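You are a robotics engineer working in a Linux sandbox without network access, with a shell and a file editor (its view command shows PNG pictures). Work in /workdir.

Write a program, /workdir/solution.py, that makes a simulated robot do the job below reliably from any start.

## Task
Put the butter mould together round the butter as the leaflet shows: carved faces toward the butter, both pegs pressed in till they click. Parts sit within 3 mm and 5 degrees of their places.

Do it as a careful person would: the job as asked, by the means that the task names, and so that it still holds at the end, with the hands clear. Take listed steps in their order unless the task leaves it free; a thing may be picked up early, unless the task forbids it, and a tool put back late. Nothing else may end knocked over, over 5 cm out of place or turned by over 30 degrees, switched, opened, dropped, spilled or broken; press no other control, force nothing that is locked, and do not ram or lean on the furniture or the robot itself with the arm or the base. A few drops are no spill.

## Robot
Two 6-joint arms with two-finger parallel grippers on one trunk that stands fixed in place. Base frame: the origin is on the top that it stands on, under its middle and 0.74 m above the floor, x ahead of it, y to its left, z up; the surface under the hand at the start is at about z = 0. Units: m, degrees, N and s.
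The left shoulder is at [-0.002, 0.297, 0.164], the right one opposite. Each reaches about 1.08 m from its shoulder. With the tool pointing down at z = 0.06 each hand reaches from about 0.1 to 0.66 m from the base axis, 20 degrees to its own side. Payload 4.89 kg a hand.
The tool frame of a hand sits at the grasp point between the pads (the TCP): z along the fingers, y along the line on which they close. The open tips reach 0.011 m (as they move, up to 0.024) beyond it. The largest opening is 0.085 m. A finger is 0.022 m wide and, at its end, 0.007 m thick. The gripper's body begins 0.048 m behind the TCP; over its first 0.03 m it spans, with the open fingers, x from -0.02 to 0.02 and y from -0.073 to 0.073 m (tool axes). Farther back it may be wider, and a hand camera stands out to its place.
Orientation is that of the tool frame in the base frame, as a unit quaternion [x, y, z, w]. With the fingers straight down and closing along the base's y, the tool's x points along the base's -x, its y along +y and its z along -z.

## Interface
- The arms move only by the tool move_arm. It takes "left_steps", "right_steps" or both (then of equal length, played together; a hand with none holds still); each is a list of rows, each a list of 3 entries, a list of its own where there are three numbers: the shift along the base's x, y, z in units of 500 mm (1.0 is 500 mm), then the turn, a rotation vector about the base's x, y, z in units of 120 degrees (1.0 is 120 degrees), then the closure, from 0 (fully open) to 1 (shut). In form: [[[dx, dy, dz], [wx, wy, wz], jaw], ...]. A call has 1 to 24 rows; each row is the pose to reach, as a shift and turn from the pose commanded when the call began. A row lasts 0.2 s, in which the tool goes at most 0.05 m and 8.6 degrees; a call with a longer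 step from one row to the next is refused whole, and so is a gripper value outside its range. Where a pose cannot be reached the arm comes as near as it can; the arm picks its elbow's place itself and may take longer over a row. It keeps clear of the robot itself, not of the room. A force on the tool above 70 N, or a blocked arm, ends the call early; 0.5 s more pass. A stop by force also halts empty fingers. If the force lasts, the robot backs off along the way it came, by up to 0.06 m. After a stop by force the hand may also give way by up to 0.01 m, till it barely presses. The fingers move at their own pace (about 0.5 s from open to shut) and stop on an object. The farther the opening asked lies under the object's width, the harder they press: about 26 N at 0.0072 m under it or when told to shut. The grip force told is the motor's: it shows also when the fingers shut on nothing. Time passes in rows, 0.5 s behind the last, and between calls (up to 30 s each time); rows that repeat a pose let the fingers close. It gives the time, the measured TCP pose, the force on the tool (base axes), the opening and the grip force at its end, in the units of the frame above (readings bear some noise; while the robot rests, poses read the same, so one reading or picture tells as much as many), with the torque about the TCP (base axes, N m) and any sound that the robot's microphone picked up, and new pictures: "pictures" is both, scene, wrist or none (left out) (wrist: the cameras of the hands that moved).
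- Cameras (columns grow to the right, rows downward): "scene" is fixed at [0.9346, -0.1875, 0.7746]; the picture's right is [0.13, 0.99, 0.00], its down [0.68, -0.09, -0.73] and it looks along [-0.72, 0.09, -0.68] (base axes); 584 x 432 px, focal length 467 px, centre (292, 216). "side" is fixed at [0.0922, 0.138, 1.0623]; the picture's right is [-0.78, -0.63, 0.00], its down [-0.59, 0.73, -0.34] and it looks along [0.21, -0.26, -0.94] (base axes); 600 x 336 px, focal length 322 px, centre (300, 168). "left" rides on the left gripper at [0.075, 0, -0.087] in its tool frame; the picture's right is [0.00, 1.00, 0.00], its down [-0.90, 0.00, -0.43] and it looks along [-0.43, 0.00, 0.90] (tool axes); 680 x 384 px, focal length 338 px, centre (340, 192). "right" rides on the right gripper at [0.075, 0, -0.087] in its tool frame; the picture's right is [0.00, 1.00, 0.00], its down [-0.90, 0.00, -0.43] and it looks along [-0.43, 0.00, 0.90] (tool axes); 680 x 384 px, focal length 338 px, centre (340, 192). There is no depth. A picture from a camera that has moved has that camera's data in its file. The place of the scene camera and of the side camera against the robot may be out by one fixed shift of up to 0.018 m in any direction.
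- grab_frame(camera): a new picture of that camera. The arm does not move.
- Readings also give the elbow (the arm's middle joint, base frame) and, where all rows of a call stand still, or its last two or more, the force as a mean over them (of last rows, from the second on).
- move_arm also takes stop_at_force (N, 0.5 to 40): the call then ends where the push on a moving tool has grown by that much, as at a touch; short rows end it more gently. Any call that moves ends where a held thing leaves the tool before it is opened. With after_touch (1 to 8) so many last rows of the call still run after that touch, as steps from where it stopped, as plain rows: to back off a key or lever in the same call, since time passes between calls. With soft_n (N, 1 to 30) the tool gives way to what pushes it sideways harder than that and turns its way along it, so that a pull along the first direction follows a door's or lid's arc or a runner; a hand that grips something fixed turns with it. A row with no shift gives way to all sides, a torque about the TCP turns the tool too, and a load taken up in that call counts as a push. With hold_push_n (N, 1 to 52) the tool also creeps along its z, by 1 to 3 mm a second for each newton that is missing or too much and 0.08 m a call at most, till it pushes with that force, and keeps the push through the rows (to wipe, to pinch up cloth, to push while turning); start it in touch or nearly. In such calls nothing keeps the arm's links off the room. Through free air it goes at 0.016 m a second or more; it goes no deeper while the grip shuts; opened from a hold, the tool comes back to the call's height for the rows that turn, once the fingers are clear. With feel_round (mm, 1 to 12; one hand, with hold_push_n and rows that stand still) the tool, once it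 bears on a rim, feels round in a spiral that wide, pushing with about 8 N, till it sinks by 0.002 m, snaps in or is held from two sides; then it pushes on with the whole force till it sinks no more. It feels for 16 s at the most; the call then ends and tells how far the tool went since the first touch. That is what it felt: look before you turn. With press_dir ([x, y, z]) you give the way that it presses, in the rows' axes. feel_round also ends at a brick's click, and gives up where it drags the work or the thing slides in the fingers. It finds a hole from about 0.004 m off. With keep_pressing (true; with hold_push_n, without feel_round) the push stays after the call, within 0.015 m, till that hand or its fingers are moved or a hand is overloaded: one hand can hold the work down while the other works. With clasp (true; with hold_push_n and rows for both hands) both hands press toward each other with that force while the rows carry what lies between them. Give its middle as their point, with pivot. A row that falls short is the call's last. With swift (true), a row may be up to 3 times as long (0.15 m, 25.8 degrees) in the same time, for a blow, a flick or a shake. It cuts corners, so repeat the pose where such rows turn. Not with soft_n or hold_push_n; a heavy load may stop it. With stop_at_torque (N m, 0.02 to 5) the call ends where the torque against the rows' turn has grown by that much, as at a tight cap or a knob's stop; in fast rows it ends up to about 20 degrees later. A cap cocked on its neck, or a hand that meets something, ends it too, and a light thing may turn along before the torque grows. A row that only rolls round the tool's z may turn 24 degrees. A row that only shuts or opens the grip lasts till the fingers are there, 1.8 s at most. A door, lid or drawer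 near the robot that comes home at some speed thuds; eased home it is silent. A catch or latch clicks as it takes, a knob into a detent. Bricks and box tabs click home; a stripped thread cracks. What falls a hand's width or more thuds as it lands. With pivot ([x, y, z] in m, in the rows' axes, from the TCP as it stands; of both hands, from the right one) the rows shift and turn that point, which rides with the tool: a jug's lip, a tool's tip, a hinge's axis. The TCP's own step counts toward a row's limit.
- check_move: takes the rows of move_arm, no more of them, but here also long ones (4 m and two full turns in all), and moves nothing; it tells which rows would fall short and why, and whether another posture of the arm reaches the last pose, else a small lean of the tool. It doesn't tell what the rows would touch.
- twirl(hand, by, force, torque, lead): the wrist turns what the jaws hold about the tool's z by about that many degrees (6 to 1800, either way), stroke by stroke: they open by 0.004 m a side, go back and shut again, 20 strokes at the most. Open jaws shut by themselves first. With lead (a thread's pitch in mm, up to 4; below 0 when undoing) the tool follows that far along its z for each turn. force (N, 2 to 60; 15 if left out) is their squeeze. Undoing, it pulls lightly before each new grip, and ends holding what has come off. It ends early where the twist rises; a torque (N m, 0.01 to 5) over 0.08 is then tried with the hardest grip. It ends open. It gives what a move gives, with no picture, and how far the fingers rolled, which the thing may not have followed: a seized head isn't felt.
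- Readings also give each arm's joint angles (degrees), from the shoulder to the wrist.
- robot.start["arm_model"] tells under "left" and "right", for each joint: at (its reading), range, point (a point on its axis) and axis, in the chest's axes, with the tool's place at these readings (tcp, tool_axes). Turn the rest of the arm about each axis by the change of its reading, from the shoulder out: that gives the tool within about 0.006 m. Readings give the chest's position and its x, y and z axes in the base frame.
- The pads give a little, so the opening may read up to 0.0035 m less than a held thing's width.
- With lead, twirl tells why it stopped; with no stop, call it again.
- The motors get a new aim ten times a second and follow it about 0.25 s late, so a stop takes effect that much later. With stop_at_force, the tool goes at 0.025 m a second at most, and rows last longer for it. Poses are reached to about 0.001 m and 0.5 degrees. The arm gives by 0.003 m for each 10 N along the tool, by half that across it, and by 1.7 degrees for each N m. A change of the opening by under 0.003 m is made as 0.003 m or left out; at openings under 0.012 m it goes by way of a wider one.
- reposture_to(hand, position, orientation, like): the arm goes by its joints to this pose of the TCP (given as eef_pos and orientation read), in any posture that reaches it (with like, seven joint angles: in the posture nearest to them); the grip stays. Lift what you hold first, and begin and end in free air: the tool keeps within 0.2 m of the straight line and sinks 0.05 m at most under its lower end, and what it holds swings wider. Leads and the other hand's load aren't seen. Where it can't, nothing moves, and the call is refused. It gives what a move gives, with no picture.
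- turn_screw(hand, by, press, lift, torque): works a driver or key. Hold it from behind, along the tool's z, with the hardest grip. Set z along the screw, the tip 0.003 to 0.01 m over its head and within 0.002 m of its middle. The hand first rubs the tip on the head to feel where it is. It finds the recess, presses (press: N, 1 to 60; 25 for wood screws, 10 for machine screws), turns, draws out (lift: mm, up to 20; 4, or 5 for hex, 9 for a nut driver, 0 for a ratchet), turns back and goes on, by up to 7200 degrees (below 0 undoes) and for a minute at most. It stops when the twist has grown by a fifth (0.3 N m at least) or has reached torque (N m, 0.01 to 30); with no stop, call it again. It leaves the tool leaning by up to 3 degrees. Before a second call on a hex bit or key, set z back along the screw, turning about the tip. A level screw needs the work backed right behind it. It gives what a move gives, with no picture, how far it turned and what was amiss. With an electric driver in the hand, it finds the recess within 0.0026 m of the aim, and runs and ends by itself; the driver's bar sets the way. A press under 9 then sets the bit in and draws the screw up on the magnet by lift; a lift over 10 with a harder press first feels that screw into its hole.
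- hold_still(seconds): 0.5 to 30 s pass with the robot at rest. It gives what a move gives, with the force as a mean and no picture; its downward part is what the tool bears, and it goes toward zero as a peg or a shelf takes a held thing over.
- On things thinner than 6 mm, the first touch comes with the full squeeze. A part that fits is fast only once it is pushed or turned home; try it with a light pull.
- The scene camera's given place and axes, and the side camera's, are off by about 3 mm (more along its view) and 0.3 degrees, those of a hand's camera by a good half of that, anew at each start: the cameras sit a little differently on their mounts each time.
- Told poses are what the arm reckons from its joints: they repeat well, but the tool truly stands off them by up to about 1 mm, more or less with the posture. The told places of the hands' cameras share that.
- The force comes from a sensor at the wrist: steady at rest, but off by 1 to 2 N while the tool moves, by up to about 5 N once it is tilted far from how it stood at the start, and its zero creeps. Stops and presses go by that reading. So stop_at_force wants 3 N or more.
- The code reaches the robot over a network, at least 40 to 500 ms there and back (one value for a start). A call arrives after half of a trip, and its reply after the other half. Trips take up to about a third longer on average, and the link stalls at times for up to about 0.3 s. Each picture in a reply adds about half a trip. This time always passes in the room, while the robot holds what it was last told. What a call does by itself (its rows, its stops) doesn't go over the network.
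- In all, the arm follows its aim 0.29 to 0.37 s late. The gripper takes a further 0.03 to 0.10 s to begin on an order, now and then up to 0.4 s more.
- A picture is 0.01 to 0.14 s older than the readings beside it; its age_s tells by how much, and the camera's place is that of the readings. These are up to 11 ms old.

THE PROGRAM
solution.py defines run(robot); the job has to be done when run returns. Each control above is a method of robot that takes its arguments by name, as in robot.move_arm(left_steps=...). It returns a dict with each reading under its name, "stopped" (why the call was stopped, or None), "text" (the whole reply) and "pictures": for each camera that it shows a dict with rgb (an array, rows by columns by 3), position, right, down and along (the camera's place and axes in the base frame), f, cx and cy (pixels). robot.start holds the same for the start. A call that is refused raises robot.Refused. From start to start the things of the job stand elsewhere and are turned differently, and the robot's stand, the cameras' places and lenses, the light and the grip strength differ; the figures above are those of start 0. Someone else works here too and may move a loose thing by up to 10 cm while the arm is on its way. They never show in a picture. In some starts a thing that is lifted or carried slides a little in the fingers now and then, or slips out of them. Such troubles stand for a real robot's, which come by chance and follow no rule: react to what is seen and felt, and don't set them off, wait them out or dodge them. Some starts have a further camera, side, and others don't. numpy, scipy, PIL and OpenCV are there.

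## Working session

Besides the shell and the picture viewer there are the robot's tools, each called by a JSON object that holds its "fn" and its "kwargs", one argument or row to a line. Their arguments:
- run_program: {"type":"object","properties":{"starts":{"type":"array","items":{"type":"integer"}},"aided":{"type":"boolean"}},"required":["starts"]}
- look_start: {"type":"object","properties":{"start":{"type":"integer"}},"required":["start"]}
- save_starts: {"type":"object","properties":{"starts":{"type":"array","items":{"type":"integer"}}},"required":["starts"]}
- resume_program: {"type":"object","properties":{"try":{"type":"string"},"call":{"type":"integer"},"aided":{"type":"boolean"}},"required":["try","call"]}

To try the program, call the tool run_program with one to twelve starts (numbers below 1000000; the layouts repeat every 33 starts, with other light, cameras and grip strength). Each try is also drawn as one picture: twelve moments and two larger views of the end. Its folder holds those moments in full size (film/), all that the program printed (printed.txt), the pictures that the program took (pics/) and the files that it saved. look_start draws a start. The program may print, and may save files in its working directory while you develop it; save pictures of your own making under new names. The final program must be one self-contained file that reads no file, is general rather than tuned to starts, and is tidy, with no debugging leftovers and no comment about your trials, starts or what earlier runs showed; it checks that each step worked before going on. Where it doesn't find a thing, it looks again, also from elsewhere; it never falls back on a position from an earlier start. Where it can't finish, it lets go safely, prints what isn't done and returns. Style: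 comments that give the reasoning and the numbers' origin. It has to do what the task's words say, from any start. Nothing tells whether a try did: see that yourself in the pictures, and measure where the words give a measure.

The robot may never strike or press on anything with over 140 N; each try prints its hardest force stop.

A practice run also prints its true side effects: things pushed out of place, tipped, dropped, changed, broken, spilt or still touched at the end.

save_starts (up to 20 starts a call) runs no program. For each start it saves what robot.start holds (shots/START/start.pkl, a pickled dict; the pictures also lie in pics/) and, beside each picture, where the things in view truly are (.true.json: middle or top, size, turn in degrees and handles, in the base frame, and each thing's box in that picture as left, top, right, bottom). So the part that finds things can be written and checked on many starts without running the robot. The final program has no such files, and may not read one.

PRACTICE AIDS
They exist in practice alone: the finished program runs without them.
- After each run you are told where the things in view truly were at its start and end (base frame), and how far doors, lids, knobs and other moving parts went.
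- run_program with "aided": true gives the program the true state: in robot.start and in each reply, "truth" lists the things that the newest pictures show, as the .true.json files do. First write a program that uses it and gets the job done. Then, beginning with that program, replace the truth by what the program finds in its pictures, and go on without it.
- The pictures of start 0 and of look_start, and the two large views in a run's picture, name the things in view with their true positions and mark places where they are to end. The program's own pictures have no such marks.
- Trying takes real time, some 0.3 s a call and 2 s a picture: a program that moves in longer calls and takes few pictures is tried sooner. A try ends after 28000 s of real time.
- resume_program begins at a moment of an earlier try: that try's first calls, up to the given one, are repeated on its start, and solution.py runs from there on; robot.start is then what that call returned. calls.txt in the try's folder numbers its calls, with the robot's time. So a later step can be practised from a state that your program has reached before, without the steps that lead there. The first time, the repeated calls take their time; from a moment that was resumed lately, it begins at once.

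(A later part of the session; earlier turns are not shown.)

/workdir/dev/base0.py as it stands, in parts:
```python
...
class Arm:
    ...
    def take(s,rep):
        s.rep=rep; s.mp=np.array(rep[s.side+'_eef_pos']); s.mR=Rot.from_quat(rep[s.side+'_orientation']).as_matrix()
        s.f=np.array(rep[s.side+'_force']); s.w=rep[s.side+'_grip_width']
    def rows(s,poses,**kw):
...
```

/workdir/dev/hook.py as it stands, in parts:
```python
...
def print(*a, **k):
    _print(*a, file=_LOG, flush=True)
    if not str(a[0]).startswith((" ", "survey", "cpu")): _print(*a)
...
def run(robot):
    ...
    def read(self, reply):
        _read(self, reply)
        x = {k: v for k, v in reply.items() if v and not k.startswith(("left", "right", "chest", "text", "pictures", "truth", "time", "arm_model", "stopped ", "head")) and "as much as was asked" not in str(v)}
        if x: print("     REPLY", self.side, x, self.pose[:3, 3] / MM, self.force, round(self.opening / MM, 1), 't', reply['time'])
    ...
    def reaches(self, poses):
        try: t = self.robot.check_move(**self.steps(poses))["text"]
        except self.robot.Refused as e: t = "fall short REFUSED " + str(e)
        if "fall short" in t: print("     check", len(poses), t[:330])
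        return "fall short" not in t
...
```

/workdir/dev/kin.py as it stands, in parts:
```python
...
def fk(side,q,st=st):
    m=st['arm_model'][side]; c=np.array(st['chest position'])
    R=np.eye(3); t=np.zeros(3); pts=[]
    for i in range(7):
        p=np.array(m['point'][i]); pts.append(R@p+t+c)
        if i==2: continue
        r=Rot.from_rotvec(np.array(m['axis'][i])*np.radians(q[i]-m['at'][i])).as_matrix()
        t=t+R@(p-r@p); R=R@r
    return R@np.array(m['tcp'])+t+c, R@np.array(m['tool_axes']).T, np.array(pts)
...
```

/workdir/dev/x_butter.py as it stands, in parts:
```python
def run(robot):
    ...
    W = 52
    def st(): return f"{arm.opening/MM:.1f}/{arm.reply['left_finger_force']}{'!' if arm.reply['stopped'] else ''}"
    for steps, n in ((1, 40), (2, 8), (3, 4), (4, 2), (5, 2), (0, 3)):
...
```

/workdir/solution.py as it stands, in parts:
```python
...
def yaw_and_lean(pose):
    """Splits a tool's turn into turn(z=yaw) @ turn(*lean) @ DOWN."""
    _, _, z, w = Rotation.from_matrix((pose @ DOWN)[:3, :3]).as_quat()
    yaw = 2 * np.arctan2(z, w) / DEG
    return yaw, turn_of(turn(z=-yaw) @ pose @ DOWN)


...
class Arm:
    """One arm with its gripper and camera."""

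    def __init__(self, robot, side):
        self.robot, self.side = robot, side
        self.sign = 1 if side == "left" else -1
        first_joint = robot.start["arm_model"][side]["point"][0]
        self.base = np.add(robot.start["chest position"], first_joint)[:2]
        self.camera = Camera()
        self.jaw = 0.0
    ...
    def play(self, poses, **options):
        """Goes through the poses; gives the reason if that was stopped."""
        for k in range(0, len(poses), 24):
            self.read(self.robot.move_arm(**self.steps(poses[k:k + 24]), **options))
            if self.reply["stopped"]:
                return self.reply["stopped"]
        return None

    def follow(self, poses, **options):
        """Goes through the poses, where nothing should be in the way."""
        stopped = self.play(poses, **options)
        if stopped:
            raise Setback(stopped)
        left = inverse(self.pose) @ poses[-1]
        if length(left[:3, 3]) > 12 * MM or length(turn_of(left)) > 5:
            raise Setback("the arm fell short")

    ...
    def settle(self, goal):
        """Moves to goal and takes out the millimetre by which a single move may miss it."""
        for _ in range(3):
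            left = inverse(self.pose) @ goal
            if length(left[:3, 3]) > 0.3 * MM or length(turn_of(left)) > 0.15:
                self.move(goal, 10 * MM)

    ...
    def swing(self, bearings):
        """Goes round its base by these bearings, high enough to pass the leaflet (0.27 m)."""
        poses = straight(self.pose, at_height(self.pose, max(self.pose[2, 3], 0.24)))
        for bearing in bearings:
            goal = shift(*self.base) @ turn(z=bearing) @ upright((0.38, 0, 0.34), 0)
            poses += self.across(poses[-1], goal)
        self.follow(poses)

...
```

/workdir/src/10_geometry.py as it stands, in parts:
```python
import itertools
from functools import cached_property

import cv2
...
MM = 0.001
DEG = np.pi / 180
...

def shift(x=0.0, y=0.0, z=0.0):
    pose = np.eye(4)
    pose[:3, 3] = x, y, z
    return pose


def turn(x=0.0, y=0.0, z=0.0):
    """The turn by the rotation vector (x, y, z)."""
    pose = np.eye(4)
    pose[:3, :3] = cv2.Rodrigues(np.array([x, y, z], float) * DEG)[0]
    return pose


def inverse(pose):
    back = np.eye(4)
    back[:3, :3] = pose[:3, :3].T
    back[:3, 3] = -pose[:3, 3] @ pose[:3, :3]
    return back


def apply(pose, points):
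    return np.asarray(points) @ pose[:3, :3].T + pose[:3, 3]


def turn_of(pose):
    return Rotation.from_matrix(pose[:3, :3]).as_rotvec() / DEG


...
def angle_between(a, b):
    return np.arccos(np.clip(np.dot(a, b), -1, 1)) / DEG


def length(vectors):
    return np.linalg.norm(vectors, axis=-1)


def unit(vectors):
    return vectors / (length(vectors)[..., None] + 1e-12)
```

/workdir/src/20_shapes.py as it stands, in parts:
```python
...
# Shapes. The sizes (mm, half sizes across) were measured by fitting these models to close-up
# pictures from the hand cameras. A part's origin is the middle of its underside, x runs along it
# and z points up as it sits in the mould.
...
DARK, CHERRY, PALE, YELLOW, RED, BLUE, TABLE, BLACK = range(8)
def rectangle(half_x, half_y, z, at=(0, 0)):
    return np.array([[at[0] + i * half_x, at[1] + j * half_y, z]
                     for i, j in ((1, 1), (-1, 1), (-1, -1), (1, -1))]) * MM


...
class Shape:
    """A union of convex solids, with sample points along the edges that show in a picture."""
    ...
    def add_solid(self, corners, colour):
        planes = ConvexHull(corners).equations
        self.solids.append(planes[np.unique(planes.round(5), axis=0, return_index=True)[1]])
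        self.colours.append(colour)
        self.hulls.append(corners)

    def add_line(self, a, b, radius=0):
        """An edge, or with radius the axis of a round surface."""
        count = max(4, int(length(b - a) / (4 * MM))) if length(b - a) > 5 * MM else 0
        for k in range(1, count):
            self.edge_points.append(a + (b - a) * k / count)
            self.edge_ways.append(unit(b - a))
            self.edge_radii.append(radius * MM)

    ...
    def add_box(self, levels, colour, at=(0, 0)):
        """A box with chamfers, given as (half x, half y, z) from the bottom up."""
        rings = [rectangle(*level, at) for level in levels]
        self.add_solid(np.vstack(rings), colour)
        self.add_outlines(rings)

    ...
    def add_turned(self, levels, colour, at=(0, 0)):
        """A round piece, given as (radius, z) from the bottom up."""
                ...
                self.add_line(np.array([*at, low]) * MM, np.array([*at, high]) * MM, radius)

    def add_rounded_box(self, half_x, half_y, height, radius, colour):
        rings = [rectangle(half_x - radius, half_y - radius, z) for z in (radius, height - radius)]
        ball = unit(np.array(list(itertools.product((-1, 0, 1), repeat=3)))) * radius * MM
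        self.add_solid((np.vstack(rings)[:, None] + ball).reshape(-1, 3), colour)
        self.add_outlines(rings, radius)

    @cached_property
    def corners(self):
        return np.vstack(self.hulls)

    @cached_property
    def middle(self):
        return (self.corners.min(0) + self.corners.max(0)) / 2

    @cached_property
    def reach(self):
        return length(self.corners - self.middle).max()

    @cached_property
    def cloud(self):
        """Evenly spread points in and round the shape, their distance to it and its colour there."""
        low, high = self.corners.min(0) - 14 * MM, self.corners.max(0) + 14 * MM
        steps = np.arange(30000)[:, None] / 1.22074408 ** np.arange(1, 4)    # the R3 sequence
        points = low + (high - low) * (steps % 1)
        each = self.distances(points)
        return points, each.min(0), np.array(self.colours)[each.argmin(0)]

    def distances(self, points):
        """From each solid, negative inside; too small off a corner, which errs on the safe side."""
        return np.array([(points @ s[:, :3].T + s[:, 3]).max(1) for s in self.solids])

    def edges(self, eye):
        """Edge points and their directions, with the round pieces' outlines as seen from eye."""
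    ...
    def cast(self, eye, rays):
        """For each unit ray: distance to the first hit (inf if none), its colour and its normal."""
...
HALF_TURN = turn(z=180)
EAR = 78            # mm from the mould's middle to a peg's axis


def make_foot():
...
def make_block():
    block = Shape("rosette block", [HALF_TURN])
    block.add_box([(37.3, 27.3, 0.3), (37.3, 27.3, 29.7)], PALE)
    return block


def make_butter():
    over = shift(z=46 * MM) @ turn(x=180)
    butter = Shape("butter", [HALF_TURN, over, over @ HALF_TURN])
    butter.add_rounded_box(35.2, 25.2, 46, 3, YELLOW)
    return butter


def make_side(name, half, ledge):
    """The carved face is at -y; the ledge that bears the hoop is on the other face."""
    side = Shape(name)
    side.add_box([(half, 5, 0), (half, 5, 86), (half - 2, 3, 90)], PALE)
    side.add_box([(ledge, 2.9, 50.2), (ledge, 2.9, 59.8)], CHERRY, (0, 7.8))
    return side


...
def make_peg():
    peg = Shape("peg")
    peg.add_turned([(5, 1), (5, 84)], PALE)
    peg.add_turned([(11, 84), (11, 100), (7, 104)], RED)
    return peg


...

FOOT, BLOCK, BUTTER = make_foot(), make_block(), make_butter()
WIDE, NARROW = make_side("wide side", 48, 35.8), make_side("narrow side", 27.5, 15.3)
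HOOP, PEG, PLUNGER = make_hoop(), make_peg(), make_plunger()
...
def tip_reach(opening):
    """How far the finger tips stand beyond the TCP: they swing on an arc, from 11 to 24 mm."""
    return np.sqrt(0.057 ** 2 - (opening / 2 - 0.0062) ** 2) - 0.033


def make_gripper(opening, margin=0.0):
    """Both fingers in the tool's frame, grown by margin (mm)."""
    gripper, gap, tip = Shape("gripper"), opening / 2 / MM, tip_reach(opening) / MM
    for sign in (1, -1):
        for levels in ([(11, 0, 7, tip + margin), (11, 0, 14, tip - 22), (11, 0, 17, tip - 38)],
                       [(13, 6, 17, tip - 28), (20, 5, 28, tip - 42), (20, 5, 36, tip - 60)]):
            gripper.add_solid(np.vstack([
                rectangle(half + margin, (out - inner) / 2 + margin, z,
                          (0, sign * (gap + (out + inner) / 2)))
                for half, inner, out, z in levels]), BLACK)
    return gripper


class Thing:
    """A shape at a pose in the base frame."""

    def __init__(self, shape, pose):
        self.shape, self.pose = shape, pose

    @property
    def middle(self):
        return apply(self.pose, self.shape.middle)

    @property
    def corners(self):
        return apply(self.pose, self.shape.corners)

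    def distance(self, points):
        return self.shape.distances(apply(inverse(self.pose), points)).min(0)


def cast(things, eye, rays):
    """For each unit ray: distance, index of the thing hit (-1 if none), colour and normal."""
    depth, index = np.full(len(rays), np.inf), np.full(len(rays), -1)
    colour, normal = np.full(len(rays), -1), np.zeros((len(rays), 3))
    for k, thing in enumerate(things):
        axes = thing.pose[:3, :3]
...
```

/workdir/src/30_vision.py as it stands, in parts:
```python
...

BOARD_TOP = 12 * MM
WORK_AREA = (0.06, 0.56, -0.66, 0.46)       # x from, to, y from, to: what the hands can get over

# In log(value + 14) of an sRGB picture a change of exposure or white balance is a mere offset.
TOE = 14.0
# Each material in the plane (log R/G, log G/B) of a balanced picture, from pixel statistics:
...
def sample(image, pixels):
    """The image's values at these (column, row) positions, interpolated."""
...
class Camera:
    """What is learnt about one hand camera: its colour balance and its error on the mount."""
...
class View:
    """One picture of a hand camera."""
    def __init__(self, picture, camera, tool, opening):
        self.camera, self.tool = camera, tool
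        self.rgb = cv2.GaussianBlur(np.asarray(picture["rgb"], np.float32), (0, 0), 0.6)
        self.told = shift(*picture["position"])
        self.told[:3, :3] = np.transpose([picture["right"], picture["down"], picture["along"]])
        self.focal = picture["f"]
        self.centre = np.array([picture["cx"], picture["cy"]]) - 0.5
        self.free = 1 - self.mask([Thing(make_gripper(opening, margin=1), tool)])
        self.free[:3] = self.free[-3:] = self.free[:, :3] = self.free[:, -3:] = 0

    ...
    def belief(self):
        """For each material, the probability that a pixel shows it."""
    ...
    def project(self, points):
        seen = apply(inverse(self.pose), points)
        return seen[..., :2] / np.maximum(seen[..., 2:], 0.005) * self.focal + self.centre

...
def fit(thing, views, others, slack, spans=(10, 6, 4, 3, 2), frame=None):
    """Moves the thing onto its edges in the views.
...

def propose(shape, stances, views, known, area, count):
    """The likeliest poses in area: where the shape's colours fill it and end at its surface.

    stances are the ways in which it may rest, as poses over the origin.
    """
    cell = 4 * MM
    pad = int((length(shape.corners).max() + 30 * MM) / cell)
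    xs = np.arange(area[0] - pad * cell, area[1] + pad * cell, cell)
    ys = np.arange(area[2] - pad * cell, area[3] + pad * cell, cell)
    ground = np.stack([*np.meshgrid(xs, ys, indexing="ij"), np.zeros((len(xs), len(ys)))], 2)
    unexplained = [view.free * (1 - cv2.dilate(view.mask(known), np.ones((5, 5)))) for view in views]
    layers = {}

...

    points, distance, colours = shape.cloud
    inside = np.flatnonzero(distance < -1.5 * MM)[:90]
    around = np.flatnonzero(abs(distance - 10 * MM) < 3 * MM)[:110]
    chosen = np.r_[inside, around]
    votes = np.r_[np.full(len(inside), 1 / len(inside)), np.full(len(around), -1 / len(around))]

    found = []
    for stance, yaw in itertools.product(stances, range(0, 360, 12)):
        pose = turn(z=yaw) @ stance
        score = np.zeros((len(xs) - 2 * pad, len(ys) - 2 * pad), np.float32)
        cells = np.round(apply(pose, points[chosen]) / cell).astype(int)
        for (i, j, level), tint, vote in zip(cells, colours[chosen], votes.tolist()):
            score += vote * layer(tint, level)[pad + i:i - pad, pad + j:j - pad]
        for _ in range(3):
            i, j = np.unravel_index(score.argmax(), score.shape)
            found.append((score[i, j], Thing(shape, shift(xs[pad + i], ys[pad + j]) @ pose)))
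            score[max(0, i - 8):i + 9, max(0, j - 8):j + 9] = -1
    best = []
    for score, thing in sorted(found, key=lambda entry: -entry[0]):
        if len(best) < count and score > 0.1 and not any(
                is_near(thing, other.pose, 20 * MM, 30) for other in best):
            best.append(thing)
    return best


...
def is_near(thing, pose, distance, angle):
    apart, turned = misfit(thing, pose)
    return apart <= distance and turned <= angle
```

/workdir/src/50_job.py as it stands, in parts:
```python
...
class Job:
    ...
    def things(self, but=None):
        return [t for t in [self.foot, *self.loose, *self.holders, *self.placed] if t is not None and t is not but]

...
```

View /tmp/a.png

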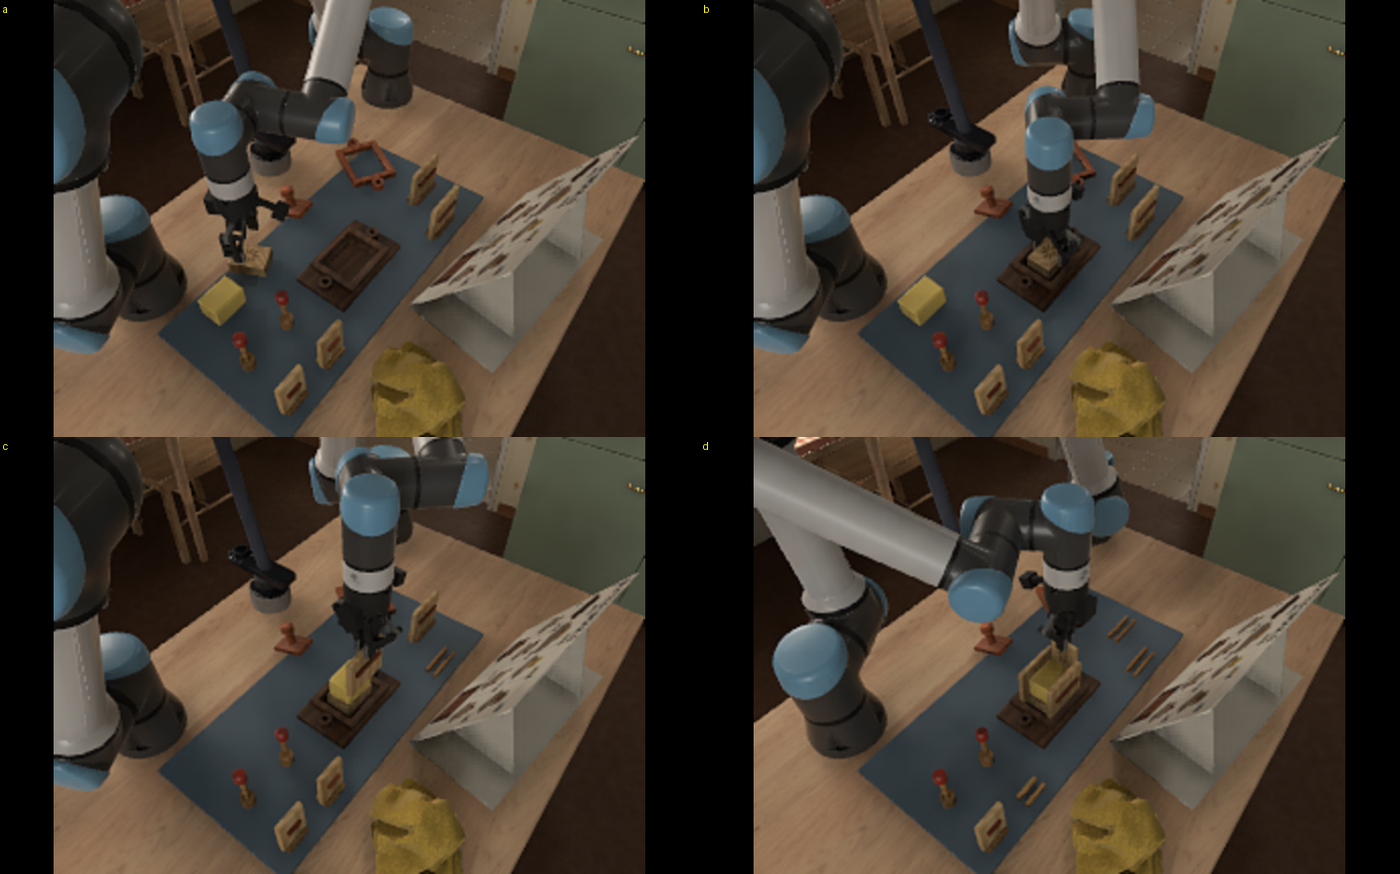

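```bash
cd /workdir && cp -r src src_draft && python - <<'E'
import re
p='src/20_shapes.py'; s=open(p).read()
def rep(a,b):
    global s
    assert s.count(a)==1,a
    s=s.replace(a,b)
rep("count = max(4, int(length(b - a) / (4 * MM))) if","count = max(5, int(length(b - a) / (4 * MM))) if")
rep("rings = [rectangle(*level, at) for level in levels]\n        self.add_solid","rings = [rectangle(*level) + np.array([*at, 0]) * MM for level in levels]\n        self.add_solid")
rep('''    def distances(self, points):
''','''    @cached_property
    def skin(self):
        """Evenly spread points on the surface, with their normals and colours."""
        close = abs(self.cloud[1] - 1.5 * MM) < 1.5 * MM
        points, distance, colours = (each[close] for each in self.cloud)
        normals = unit(np.stack([self.distances(points + 0.001 * MM * axis).min(0) - distance
                                 for axis in np.eye(3)], 1))
        points = points - distance[:, None] * normals
        on_it = abs(self.distances(points).min(0)) < 0.1 * MM
        return points[on_it], normals[on_it], colours[on_it]

    @cached_property
    def feelers(self):
        """The points by which it is tested for contact: corners, sharp edges and some of the skin."""
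        sharp = [point for point, radius in zip(self.edge_points, self.edge_radii) if not radius]
        return np.vstack([self.corners, self.skin[0][:400], *sharp])

    def distances(self, points):
''')
rep("butter.add_rounded_box(35.2, 25.2, 46, 3, YELLOW)","butter.add_rounded_box(35.7, 25.5, 46, 5, YELLOW)")
rep('''def make_side(name, half, ledge):
    """The carved face is at -y; the ledge that bears the hoop is on the other face."""
    side = Shape(name)
    side.add_box([(half, 5, 0), (half, 5, 86), (half - 2, 3, 90)], PALE)
    side.add_box([(ledge, 2.9, 50.2), (ledge, 2.9, 59.8)], CHERRY, (0, 7.8))''','''def make_side(name, half, half_at_top, ledge):
    """The carved face is at -y; the chamfer and the ledge for the hoop are on the other face."""
    side = Shape(name)
    side.add_box([(half, 5, 0), (half, 5, 87), (half_at_top, 3.7, 90, (0, -1.3))], PALE)
    side.add_box([(ledge, 3, 50.2), (ledge, 3, 59.8)], CHERRY, (0, 7.8))''')
rep('''    peg = Shape("peg")
    peg.add_turned([(5, 1), (5, 84)], PALE)
    peg.add_turned([(11, 84), (11, 100), (7, 104)], RED)''','''    peg = Shape("peg", [turn(z=angle) for angle in range(30, 360, 30)])
    peg.add_turned([(4, 0), (5, 2), (5, 85)], PALE)
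    peg.add_turned([(11, 85), (11, 100), (7, 104)], RED)''')
rep('''FOOT, BLOCK, BUTTER = make_foot(), make_block(), make_butter()
WIDE, NARROW = make_side("wide side", 48, 35.8), make_side("narrow side", 27.5, 15.3)''','''def make_board():
    board = Shape("board", [HALF_TURN])
    board.add_box([(160, 340, 0), (160, 340, BOARD_TOP / MM)], BLUE)
    return board


def make_beyond():
    """The room that is left to the leaflet and whatever else stands beyond the board's far edge."""
    beyond = Shape("room beyond the board")
    beyond.add_box([(205, 400, 0, (395, 0)), (110, 400, 280, (490, 0))], BLACK)
    return beyond


BOARD, BEYOND = make_board(), make_beyond()
FOOT, BLOCK, BUTTER = make_foot(), make_block(), make_butter()
WIDE, NARROW = make_side("wide side", 48, 46, 35.8), make_side("narrow side", 27.5, 27.5, 15.3)''')
rep('''EAR = 78            # mm from the mould's middle to a peg's axis
''','''EAR = 78            # mm from the mould's middle to a peg's axis
BOARD_TOP = 12 * MM
''')
rep('''def make_gripper(opening, margin=0.0):
    """Both fingers in the tool's frame, grown by margin (mm)."""
    gripper, gap, tip = Shape("gripper"), opening / 2 / MM, tip_reach(opening) / MM''','''def make_fingers(opening, margin=0.0):
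    """Both fingers with their outer links in the tool's frame, grown by margin (mm)."""
    fingers, pad, tip = Shape("hand"), opening / 2 / MM, tip_reach(opening) / MM''')
rep('''            gripper.add_solid(np.vstack([
                rectangle(half + margin, (out - inner) / 2 + margin, z,
                          (0, sign * (gap + (out + inner) / 2)))
                for half, inner, out, z in levels]), BLACK)
    return gripper
''','''            fingers.add_solid(np.vstack([
                rectangle(half + margin, (out - inner) / 2 + margin, z,
                          (0, sign * (pad + (out + inner) / 2)))
                for half, inner, out, z in levels]), BLACK)
    return fingers


@lru_cache(maxsize=None)
def make_hand(opening):
    """The fingers and, with some 8 mm to spare, the gripper's body, the last link and the camera."""
    hand = make_fingers(opening)
    hand.add_box([(26, 45 + opening / 2 / MM, -85), (22, 38 + opening / 2 / MM, -48)], BLACK)
    hand.add_turned([(50, -305), (50, -120), (40, -78)], BLACK)
    hand.add_box([(38, 24, -135), (38, 24, -74)], BLACK, (68, 0))
    return hand


def make_wrist():
    """The two links before the last one: x along the fifth axis, y toward the arm's plane."""
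    wrist = Shape("wrist")
    wrist.add_box([(55, 125, -50), (55, 125, 50)], BLACK, (-105, 75))
    return wrist


WRIST = make_wrist()
''')
rep('''    def distance(self, points):
        return self.shape.distances(apply(inverse(self.pose), points)).min(0)

''','''    @property
    def feelers(self):
        return apply(self.pose, self.shape.feelers)

    def distance(self, points):
        return self.shape.distances(apply(inverse(self.pose), points)).min(0)


def gap(things, others):
    """The least distance between the two groups, up to 20 mm; negative where they overlap."""
    least = 20 * MM
    for thing, other in itertools.product(things, others):
        if thing.distance([other.middle])[0] - other.shape.reach < least:
            least = min(least, thing.distance(other.feelers).min(), other.distance(thing.corners).min())
    return least

''')
open(p,'w').write(s)

p='src/10_geometry.py'; s=open(p).read()
rep('''import itertools
from functools import cached_property
''','''"""Puts the butter mould together round the butter, in the order that the leaflet gives.

The hand cameras look the work area over, and a model of each part is fitted to the edges in their
pictures. One part after the other is then taken, measured in the hand against the mould, lowered
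under a force guard and checked from two sides; each peg is pressed until its click is heard.
After any setback the parts are looked for afresh, and one that has fallen is taken up as it lies,
if need be by setting it down more upright and gripping it again.
"""
import itertools
from collections import Counter, namedtuple
from functools import cached_property, lru_cache
''')
open(p,'w').write(s)

p='src/30_vision.py'; s=open(p).read()
rep("BOARD_TOP = 12 * MM\n","")
rep("make_gripper(opening, margin=1)","make_fingers(opening, margin=1)")
rep('''    best = []
    for score, thing in sorted(found, key=lambda entry: -entry[0]):
        if len(best) < count and score > 0.1 and not any(
                is_near(thing, other.pose, 20 * MM, 30) for other in best):
            best.append(thing)
    return best
''','''    return best_apart([entry for entry in found if entry[0] > 0.1])


def propose_tumbled(shape, views, known, area, random):
    """The likeliest poses of a part that may lie or lean anyhow, also on top of other things.

    Random poses climb toward those in which its outline covers the most of its own colours.
    """
    points, normals, colours = (each[:150] for each in shape.skin)
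    points, tints = points - shape.middle, np.unique(colours)
    channel = (colours[:, None] == tints) / np.sqrt((colours[:, None] == tints).mean(0))
    maps = [evidence(view, tints, known) for view in views]

    def score(axes, middles):
        where = (points @ axes.transpose(0, 2, 1) + middles[:, None]).astype(np.float32)
        facing, total = (normals @ axes.transpose(0, 2, 1)).astype(np.float32), 0.0
        for view, image in zip(views, maps):
            values, to_eye = sample(image, view.project(where)), view.eye - where
            far = length(to_eye)
            size = np.maximum(0, (facing * to_eye).sum(2)) / far ** 3 * (far < values[..., -1] + 5 * MM)
            total = total + (size * (values[..., :-1] * channel).sum(2)).sum(1)
        return total

    spots = random.uniform((area[0], area[2], 0), (area[1], area[3], 0.16), (200, 300, 3))
    promise = sum(sample(image, view.project(spots))[..., :-1].max(2) for view, image in zip(views, maps))
    spots = spots.reshape(-1, 3)[np.argsort(-promise.ravel())[:250]]
    axes = Rotation.random(4000, random).as_matrix()
    middles = random.choice(spots, 4000) - np.einsum("nij,nj->ni", axes, random.choice(points, 4000))
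    scores = score(axes, middles)
    for count, tries, strides in ((200, 6, (8, 8, 6, 6, 5, 4, 4)), (32, 16, np.geomspace(5, 0.7, 14))):
        axes, middles, scores = (each[np.argsort(-scores)[:count]] for each in (axes, middles, scores))
        for stride in strides:
            steps = random.normal(0, stride * MM, (2, count * tries, 3))
            turns = Rotation.from_rotvec(steps[0] * 2 / shape.reach).as_matrix()
            new_axes, new_middles = turns @ axes.repeat(tries, 0), steps[1] + middles.repeat(tries, 0)
            new = score(new_axes, new_middles)
            best = new.reshape(count, tries).argmax(1) + np.arange(count) * tries
            best = best[new[best] > scores]
            axes[best // tries], middles[best // tries] = new_axes[best], new_middles[best]
            scores[best // tries] = new[best]
    return best_apart([(value, Thing(shape, pose_of(turned, middle) @ shift(*-shape.middle)))
                       for value, turned, middle in zip(scores, axes, middles) if value > 0])


def evidence(view, tints, known):
    """For each pixel, how it speaks for something new of each tint, and how far the known is."""
    rows, columns = view.free.shape
    pixels = np.stack(np.meshgrid(np.arange(0.5, columns, 2), np.arange(0.5, rows, 2)), 2)
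    rays = view.rays(pixels.reshape(-1, 2))
    depth, _, colour, _ = cast(known, view.eye, rays)
    depth = np.minimum(depth, view.eye[2] / np.maximum(0.1, -rays[:, 2]))
    depth, colour = (cv2.resize(np.float32(each).reshape(pixels.shape[:2]), (columns, rows),
                                interpolation=cv2.INTER_NEAREST) for each in (depth, colour))
    layers = []
    for tint in tints:
        explained = cv2.dilate(np.float32(colour == tint), np.ones((5, 5)))
        gain = np.minimum(view.belief[tint] - 0.35, 1 - explained) * view.free
        layers.append(cv2.GaussianBlur(gain, (0, 0), 2))
    return np.dstack([*layers, depth]).astype(np.float32)


def best_apart(scored):
    """The five best of these (score, thing) that clearly differ."""
    best = []
    for _, thing in sorted(scored, key=lambda entry: -entry[0]):
        if len(best) < 5 and not any(is_near(thing, other.pose, 20 * MM, 30) for other in best):
            best.append(thing)
    return best


def find_board(views, others):
    """The largest blue patch at the board's height, turned so that its x points away from the robot."""
    ground = np.mgrid[0:0.7:0.004, -0.8:0.6:0.004, BOARD_TOP:1].squeeze().transpose(1, 2, 0)
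    blue, seen = (sum(sample(view.free * weigh(view), view.project(ground)) for view in views)
                  for weigh in (lambda view: view.belief[BLUE], lambda view: 1))
    patches = cv2.morphologyEx(np.uint8(blue > 0.4 * seen), cv2.MORPH_OPEN, np.ones((5, 5)))
    count, labels, sizes, _ = cv2.connectedComponentsWithStats(patches)
    if count < 2:
        return None
    patch = ground[labels == 1 + sizes[1:, cv2.CC_STAT_AREA].argmax()]
    middle, (first, second), yaw = cv2.minAreaRect(np.float32(patch[:, :2]))
    yaw = (yaw + (first > second) * 90 + 90) % 180 - 90
    return fit(Thing(BOARD, shift(*middle) @ turn(z=yaw)), views, others, LEVEL, (30, 20, 10, 6, 4))
''')
rep('''def propose(shape, stances, views, known, area, count):
    """The likeliest poses in area: where the shape's colours fill it and end at its surface.

    stances are the ways in which it may rest, as poses over the origin.
    """''','''def propose_upright(shape, views, known, area):
    """The likeliest upright poses in area: where the shape's colours fill it and end at its skin."""''')
rep('''    for stance, yaw in itertools.product(stances, range(0, 360, 12)):
        pose = turn(z=yaw) @ stance
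''','''    for yaw in range(0, 360, 12):
        pose = shift(z=BOARD_TOP) @ turn(z=yaw)
''')
rep('''        self.told = shift(*picture["position"])
        self.told[:3, :3] = np.transpose([picture["right"], picture["down"], picture["along"]])
''','''        self.told = pose_of(np.transpose([picture[axis] for axis in ("right", "down", "along")]),
                            picture["position"])
''')
rep('''
# In log(value + 14)''','''# How far off a guess may be, in mm and degrees: of what stands level, and of what may lie anyhow.
LEVEL, ANYHOW = (10, 10, 0.5, 0.5, 0.5, 15), (10, 10, 4, 12, 12, 15)

# In log(value + 14)''')
open(p,'w').write(s)
p='src/10_geometry.py'; s=open(p).read()
rep('''def shift(x=0.0, y=0.0, z=0.0):
    pose = np.eye(4)
    pose[:3, 3] = x, y, z
    return pose
''','''def pose_of(axes, origin):
    pose = np.eye(4)
    pose[:3, :3], pose[:3, 3] = axes, origin
    return pose


def shift(x=0.0, y=0.0, z=0.0):
    return pose_of(np.eye(3), (x, y, z))
''')
rep('''    pose = np.eye(4)
    pose[:3, :3] = cv2.Rodrigues(np.array([x, y, z], float) * DEG)[0]
    return pose
''','''    return pose_of(cv2.Rodrigues(np.array([x, y, z], float) * DEG)[0], 0)
''')
rep('''    back = np.eye(4)
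    back[:3, :3] = pose[:3, :3].T
    back[:3, 3] = -pose[:3, 3] @ pose[:3, :3]
    return back
''','''    return pose_of(pose[:3, :3].T, -pose[:3, 3] @ pose[:3, :3])
''')
open(p,'w').write(s)
E
cat > src/40_arm.py <<'E'


# ------------------------------------------------------------------------------------------------
# Moving
# ------------------------------------------------------------------------------------------------

FULL_OPENING = 85 * MM
DOWN = turn(y=180)                  # the fingers straight down, closing along y
ROW_SHIFT, ROW_TURN = 20 * MM, 7.0  # an easy pace: a row may go 50 mm and 8.6 degrees
# From arm_model: the wrist's middle lies this far behind the TCP, beyond the fourth axis and off
# the arm's plane; upper arm and forearm together are 0.817 m, less what keeps the elbow bent.
WRIST_BACK, WRIST_OUT, WRIST_ASIDE, STRETCH = 0.242, 0.100, 0.134, 0.78


class Setback(Exception):
    """Something did not go as meant; things have to be looked at afresh."""


def at_height(pose, z):
    return shift(z=z - pose[2, 3]) @ pose


def yaw_and_lean(pose):
    """Splits a tool's turn into turn(z=yaw) @ turn(*lean) @ DOWN."""
    _, _, z, w = Rotation.from_matrix((pose @ DOWN)[:3, :3]).as_quat()
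    yaw = 2 * np.arctan2(z, w) / DEG
    return yaw, turn_of(turn(z=-yaw) @ pose @ DOWN)


def straight(start, goal, stride=ROW_SHIFT):
    way, turned = goal[:3, 3] - start[:3, 3], turn_of(inverse(start) @ goal)
    count = int(max(length(way), length(turned) / ROW_TURN * ROW_SHIFT) / stride) + 1
    return [shift(*way * k / count) @ start @ turn(*turned * k / count) for k in range(1, count + 1)]


class Relief:
    """The height of things over the work area, spread sideways by margin (shrunk, if negative)."""
    CELL, CORNER, SIZE = 3 * MM, np.array([-0.05, -0.8]), (280, 480)

    def __init__(self, things, margin):
        self.ground = np.indices(self.SIZE).T * self.CELL + self.CORNER
        eye = np.array([0.3, 0.0, 100.0])       # so high that its rays are as good as vertical
        rays = unit(np.pad(self.ground.reshape(-1, 2), ((0, 0), (0, 1))) - eye)
        heights = np.maximum(0, eye[2] + cast(things, eye, rays)[0] * rays[:, 2])
        disc = cv2.getStructuringElement(cv2.MORPH_ELLIPSE, (2 * round(abs(margin) / self.CELL) + 1,) * 2)
        spread = cv2.dilate if margin > 0 else cv2.erode
        self.heights = spread(np.float32(heights).reshape(self.ground.shape[:2]), disc)

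    def depth(self, points):
        """How far the deepest of these points lies under it; for a stack of such sets, of each."""
        cells = np.rint((points[..., :2] - self.CORNER) / self.CELL).astype(int)
        cells = np.clip(cells, 0, np.subtract(self.SIZE, 1))
        return (self.heights[cells[..., 1], cells[..., 0]] - points[..., 2]).max(-1)


class Arm:
    """One arm with its gripper and camera."""

    def __init__(self, robot, side):
        self.robot, self.side = robot, side
        self.sign = 1 if side == "left" else -1
        first_joint = robot.start["arm_model"][side]["point"][0]
        self.shoulder = np.add(robot.start["chest position"], [*first_joint[:2], 0])
        self.camera = Camera()
        self.jaw, self.clicks = 0.0, 0
        self.read(robot.start)

    def read(self, reply):
        self.pose = pose_of(Rotation.from_quat(reply[self.side + "_orientation"]).as_matrix(),
                            reply[self.side + "_eef_pos"])
        self.opening = reply[self.side + "_grip_width"]
        self.squeeze = reply[self.side + "_finger_force"]
        self.force = np.array(reply[self.side + "_force"])
        self.clicks += any(sound in str(reply.get("heard")) for sound in ("snap", "click"))

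    def look(self):
        picture = self.robot.grab_frame(camera=self.side)["pictures"][self.side]
        return View(picture, self.camera, self.pose, self.opening)

    def radius(self, points):
        return length(points[..., :2] - self.shoulder[:2])

    def wrist(self, poses):
        """For one pose or many: the bearing of the arm's plane, the last joint's twist, WRIST's pose."""
        middle = poses[..., :3, 3] - WRIST_BACK * poses[..., :3, 2]
        x, y, _ = (middle - self.shoulder).T
        bearing = np.arctan2(y, x) + self.sign * np.arcsin(np.minimum(1, WRIST_ASIDE / np.hypot(x, y)))
        normal = np.stack([-np.sin(bearing), np.cos(bearing), 0 * bearing], -1)
        outward, inward = unit(np.cross(poses[..., :3, 2], normal)), self.sign * normal
        twist = np.arctan2(*(-(outward * poses[..., :3, k]).sum(-1) for k in (1, 0)))
        frames = poses.copy()
        frames[..., :3, :] = np.stack([outward, inward, np.cross(outward, inward), middle], -1)
        return bearing / DEG, twist / DEG, frames

    def strain(self, poses):
        """How awkward each pose is: least with the tool upright at half reach, inf beyond the limits."""
        _, twist, frames = self.wrist(poses)
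        stretch = length(frames[:, :3] @ [-WRIST_OUT, WRIST_ASIDE, 0, 1] - self.shoulder)
        lean, radius = angle_between(poses[:, :3, 2], [0, 0, -1]), self.radius(poses[:, :3, 3])
        possible = (lean < 62) & (abs(twist) < 163) & (0.2 < stretch) & (stretch < STRETCH)
        return np.where(possible, (lean / 25) ** 2 + abs(twist) / 900 + 3 * abs(radius - 0.5), np.inf)

    def body(self, pose, opening):
        return [Thing(make_hand(round(opening, 3)), pose), Thing(WRIST, self.wrist(pose)[2])]

    def across(self, start, goal):
        """A straight line, ends included, with the wrist turning the way that its stops allow."""
        ends = []
        for pose in (start, goal):
            (yaw, lean), (bearing, twist, _) = yaw_and_lean(pose), self.wrist(pose)
            ends.append(np.r_[pose[:3, 3], yaw + 360 * round((bearing + twist - yaw) / 360), lean])
        change = ends[1] - ends[0]
        count = max(length(change[:3]) / ROW_SHIFT, (abs(change[3]) + length(change[4:])) / ROW_TURN)
        return [shift(*at[:3]) @ turn(z=at[3]) @ turn(*at[4:]) @ DOWN
                for at in np.linspace(*ends, int(count) + 2)]

    def route(self, start, goal, relief, load=None):
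        """Straight up, over the relief and straight down; load is a thing in the tool's frame.

        A load is kept low, as a careful person keeps it, and the empty hand goes well clear.
        """
        poses, needed = self.across(start, goal), []
        for pose in poses:
            points = [thing.feelers for thing in self.body(pose, FULL_OPENING / 2)]
            points.append(apply(pose, load.feelers if load else make_hand(FULL_OPENING).corners))
            needed.append(pose[2, 3] + relief.depth(np.vstack(points)) + (15 if load else 30) * MM)
        needed[0], needed[-1] = max(needed[0], start[2, 3]), max(needed[-1], goal[2, 3])
        one_hump = np.minimum(np.maximum.accumulate(needed), np.maximum.accumulate(needed[::-1])[::-1])
        rows = np.arange(len(poses))
        poses = [at_height(pose, (one_hump - ROW_SHIFT * abs(rows - k)).max())
                 for k, pose in enumerate(poses)]
        return straight(start, poses[0], 10 * MM) + poses[1:] + straight(poses[-1], goal, 10 * MM)

    def steps(self, poses):
        # Rows count from the pose last commanded. In free air that is the pose read, but for a
        # small error that every move then takes back.
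        rows, before = [], np.zeros(3)
        for pose in poses:
            turned = turn_of(pose @ inverse(self.pose))
            if length(turned - before) > 180:       # it has passed half a turn
                turned -= 360 * unit(turned)
            rows.append([((pose[:3, 3] - self.pose[:3, 3]) / 0.5).tolist(), (turned / 120).tolist(), self.jaw])
            before = turned
        return {self.side + "_steps": rows}

    def reaches(self, *legs):
        """Whether the arm can follow these lists of poses, by the 24 rows that a check takes."""
        poses = [pose for leg in legs for pose in leg[::-(len(leg) * len(legs) // 24 + 1)][::-1]]
        try:
            return "fall short" not in self.robot.check_move(**self.steps(poses))["text"]
        except self.robot.Refused:
            return False

    def play(self, poses, **options):
        """Goes through the poses; gives the reason if that was stopped."""
        for k in range(0, len(poses), 24):
            if not is_at(self.pose, poses[k], 48 * MM, 8.4):
                raise Setback("the arm fell short")
            reply = self.robot.move_arm(**self.steps(poses[k:k + 24]), **options)
            self.read(reply)
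            if reply["stopped"]:
                return reply["stopped"]
        return None

    def follow(self, poses, **options):
        """Goes through the poses, where nothing should be in the way."""
        stopped = self.play(poses, **options)
        if stopped or not is_at(self.pose, poses[-1], 12 * MM, 5):
            raise Setback(stopped or "the arm fell short")

    def move(self, goal, stride=ROW_SHIFT, **options):
        self.follow(straight(self.pose, goal, stride), **options)

    def settle(self, goal):
        """Moves to goal and takes out the millimetre by which a single move may miss it."""
        for _ in range(3):
            if not is_at(self.pose, goal, 0.3 * MM, 0.15):
                self.move(goal, 10 * MM)

    def swing(self, bearings):
        """Goes round its base by these bearings, high enough to pass the leaflet (0.27 m)."""
        poses = straight(self.pose, at_height(self.pose, max(self.pose[2, 3], 0.21)))
        for bearing in bearings:
            goal = shift(*self.shoulder[:2]) @ turn(z=bearing) @ shift(0.38, 0, 0.34) @ DOWN
            poses += self.across(poses[-1], goal)[1:]
        self.follow(poses)

    def ask_opening(self, opening):
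        """Sets the opening that the next move brings along."""
        self.jaw = float(np.clip(1 - opening / FULL_OPENING, 0, 1))

    def open_to(self, opening):
        self.ask_opening(opening)
        if self.play([self.pose] * 2):      # a stop halts the fingers half-way
            self.play([self.pose] * 2)
E
cat >> src/10_geometry.py <<'E'


def is_at(pose, goal, distance, angle):
    left = inverse(pose) @ goal
    return length(left[:3, 3]) <= distance and length(turn_of(left)) <= angle
E
tail -c 300 src/10_geometry.py; head -c 200 src/20_shapes.py; python - <<'E'
import pickle,numpy as np
s=pickle.load(open('/workdir/shots/0/start.pkl','rb'))
m=s['arm_model']['left']; print(np.array(m['point']).round(3), m['range'])
E
```

```text
def length(vectors):
    return np.linalg.norm(vectors, axis=-1)


def unit(vectors):
    return vectors / (length(vectors)[..., None] + 1e-12)



def is_at(pose, goal, distance, angle):
    left = inverse(pose) @ goal
    return length(left[:3, 3]) <= distance and length(turn_of(left)) <= angle

# ------------------------------------------------------------------------------------------------
# Shapes. The sizes (mm, half sizes across) were measured by fitting these models to close-up
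# pict[[ 0.06   0.42   0.   ]
 [-0.002  0.297  0.   ]
 [-0.002  0.297  0.   ]
 [ 0.178  0.353  0.403]
 [ 0.528  0.177  0.415]
 [ 0.472  0.064  0.415]
 [ 0.561  0.019  0.315]] [[-170.0, 170.0], [-95.0, 112.0], [0.0, 0.0], [2.0, 164.0], [-66.0, 273.0], [-170.0, 170.0], [-175.0, 175.0]]
```

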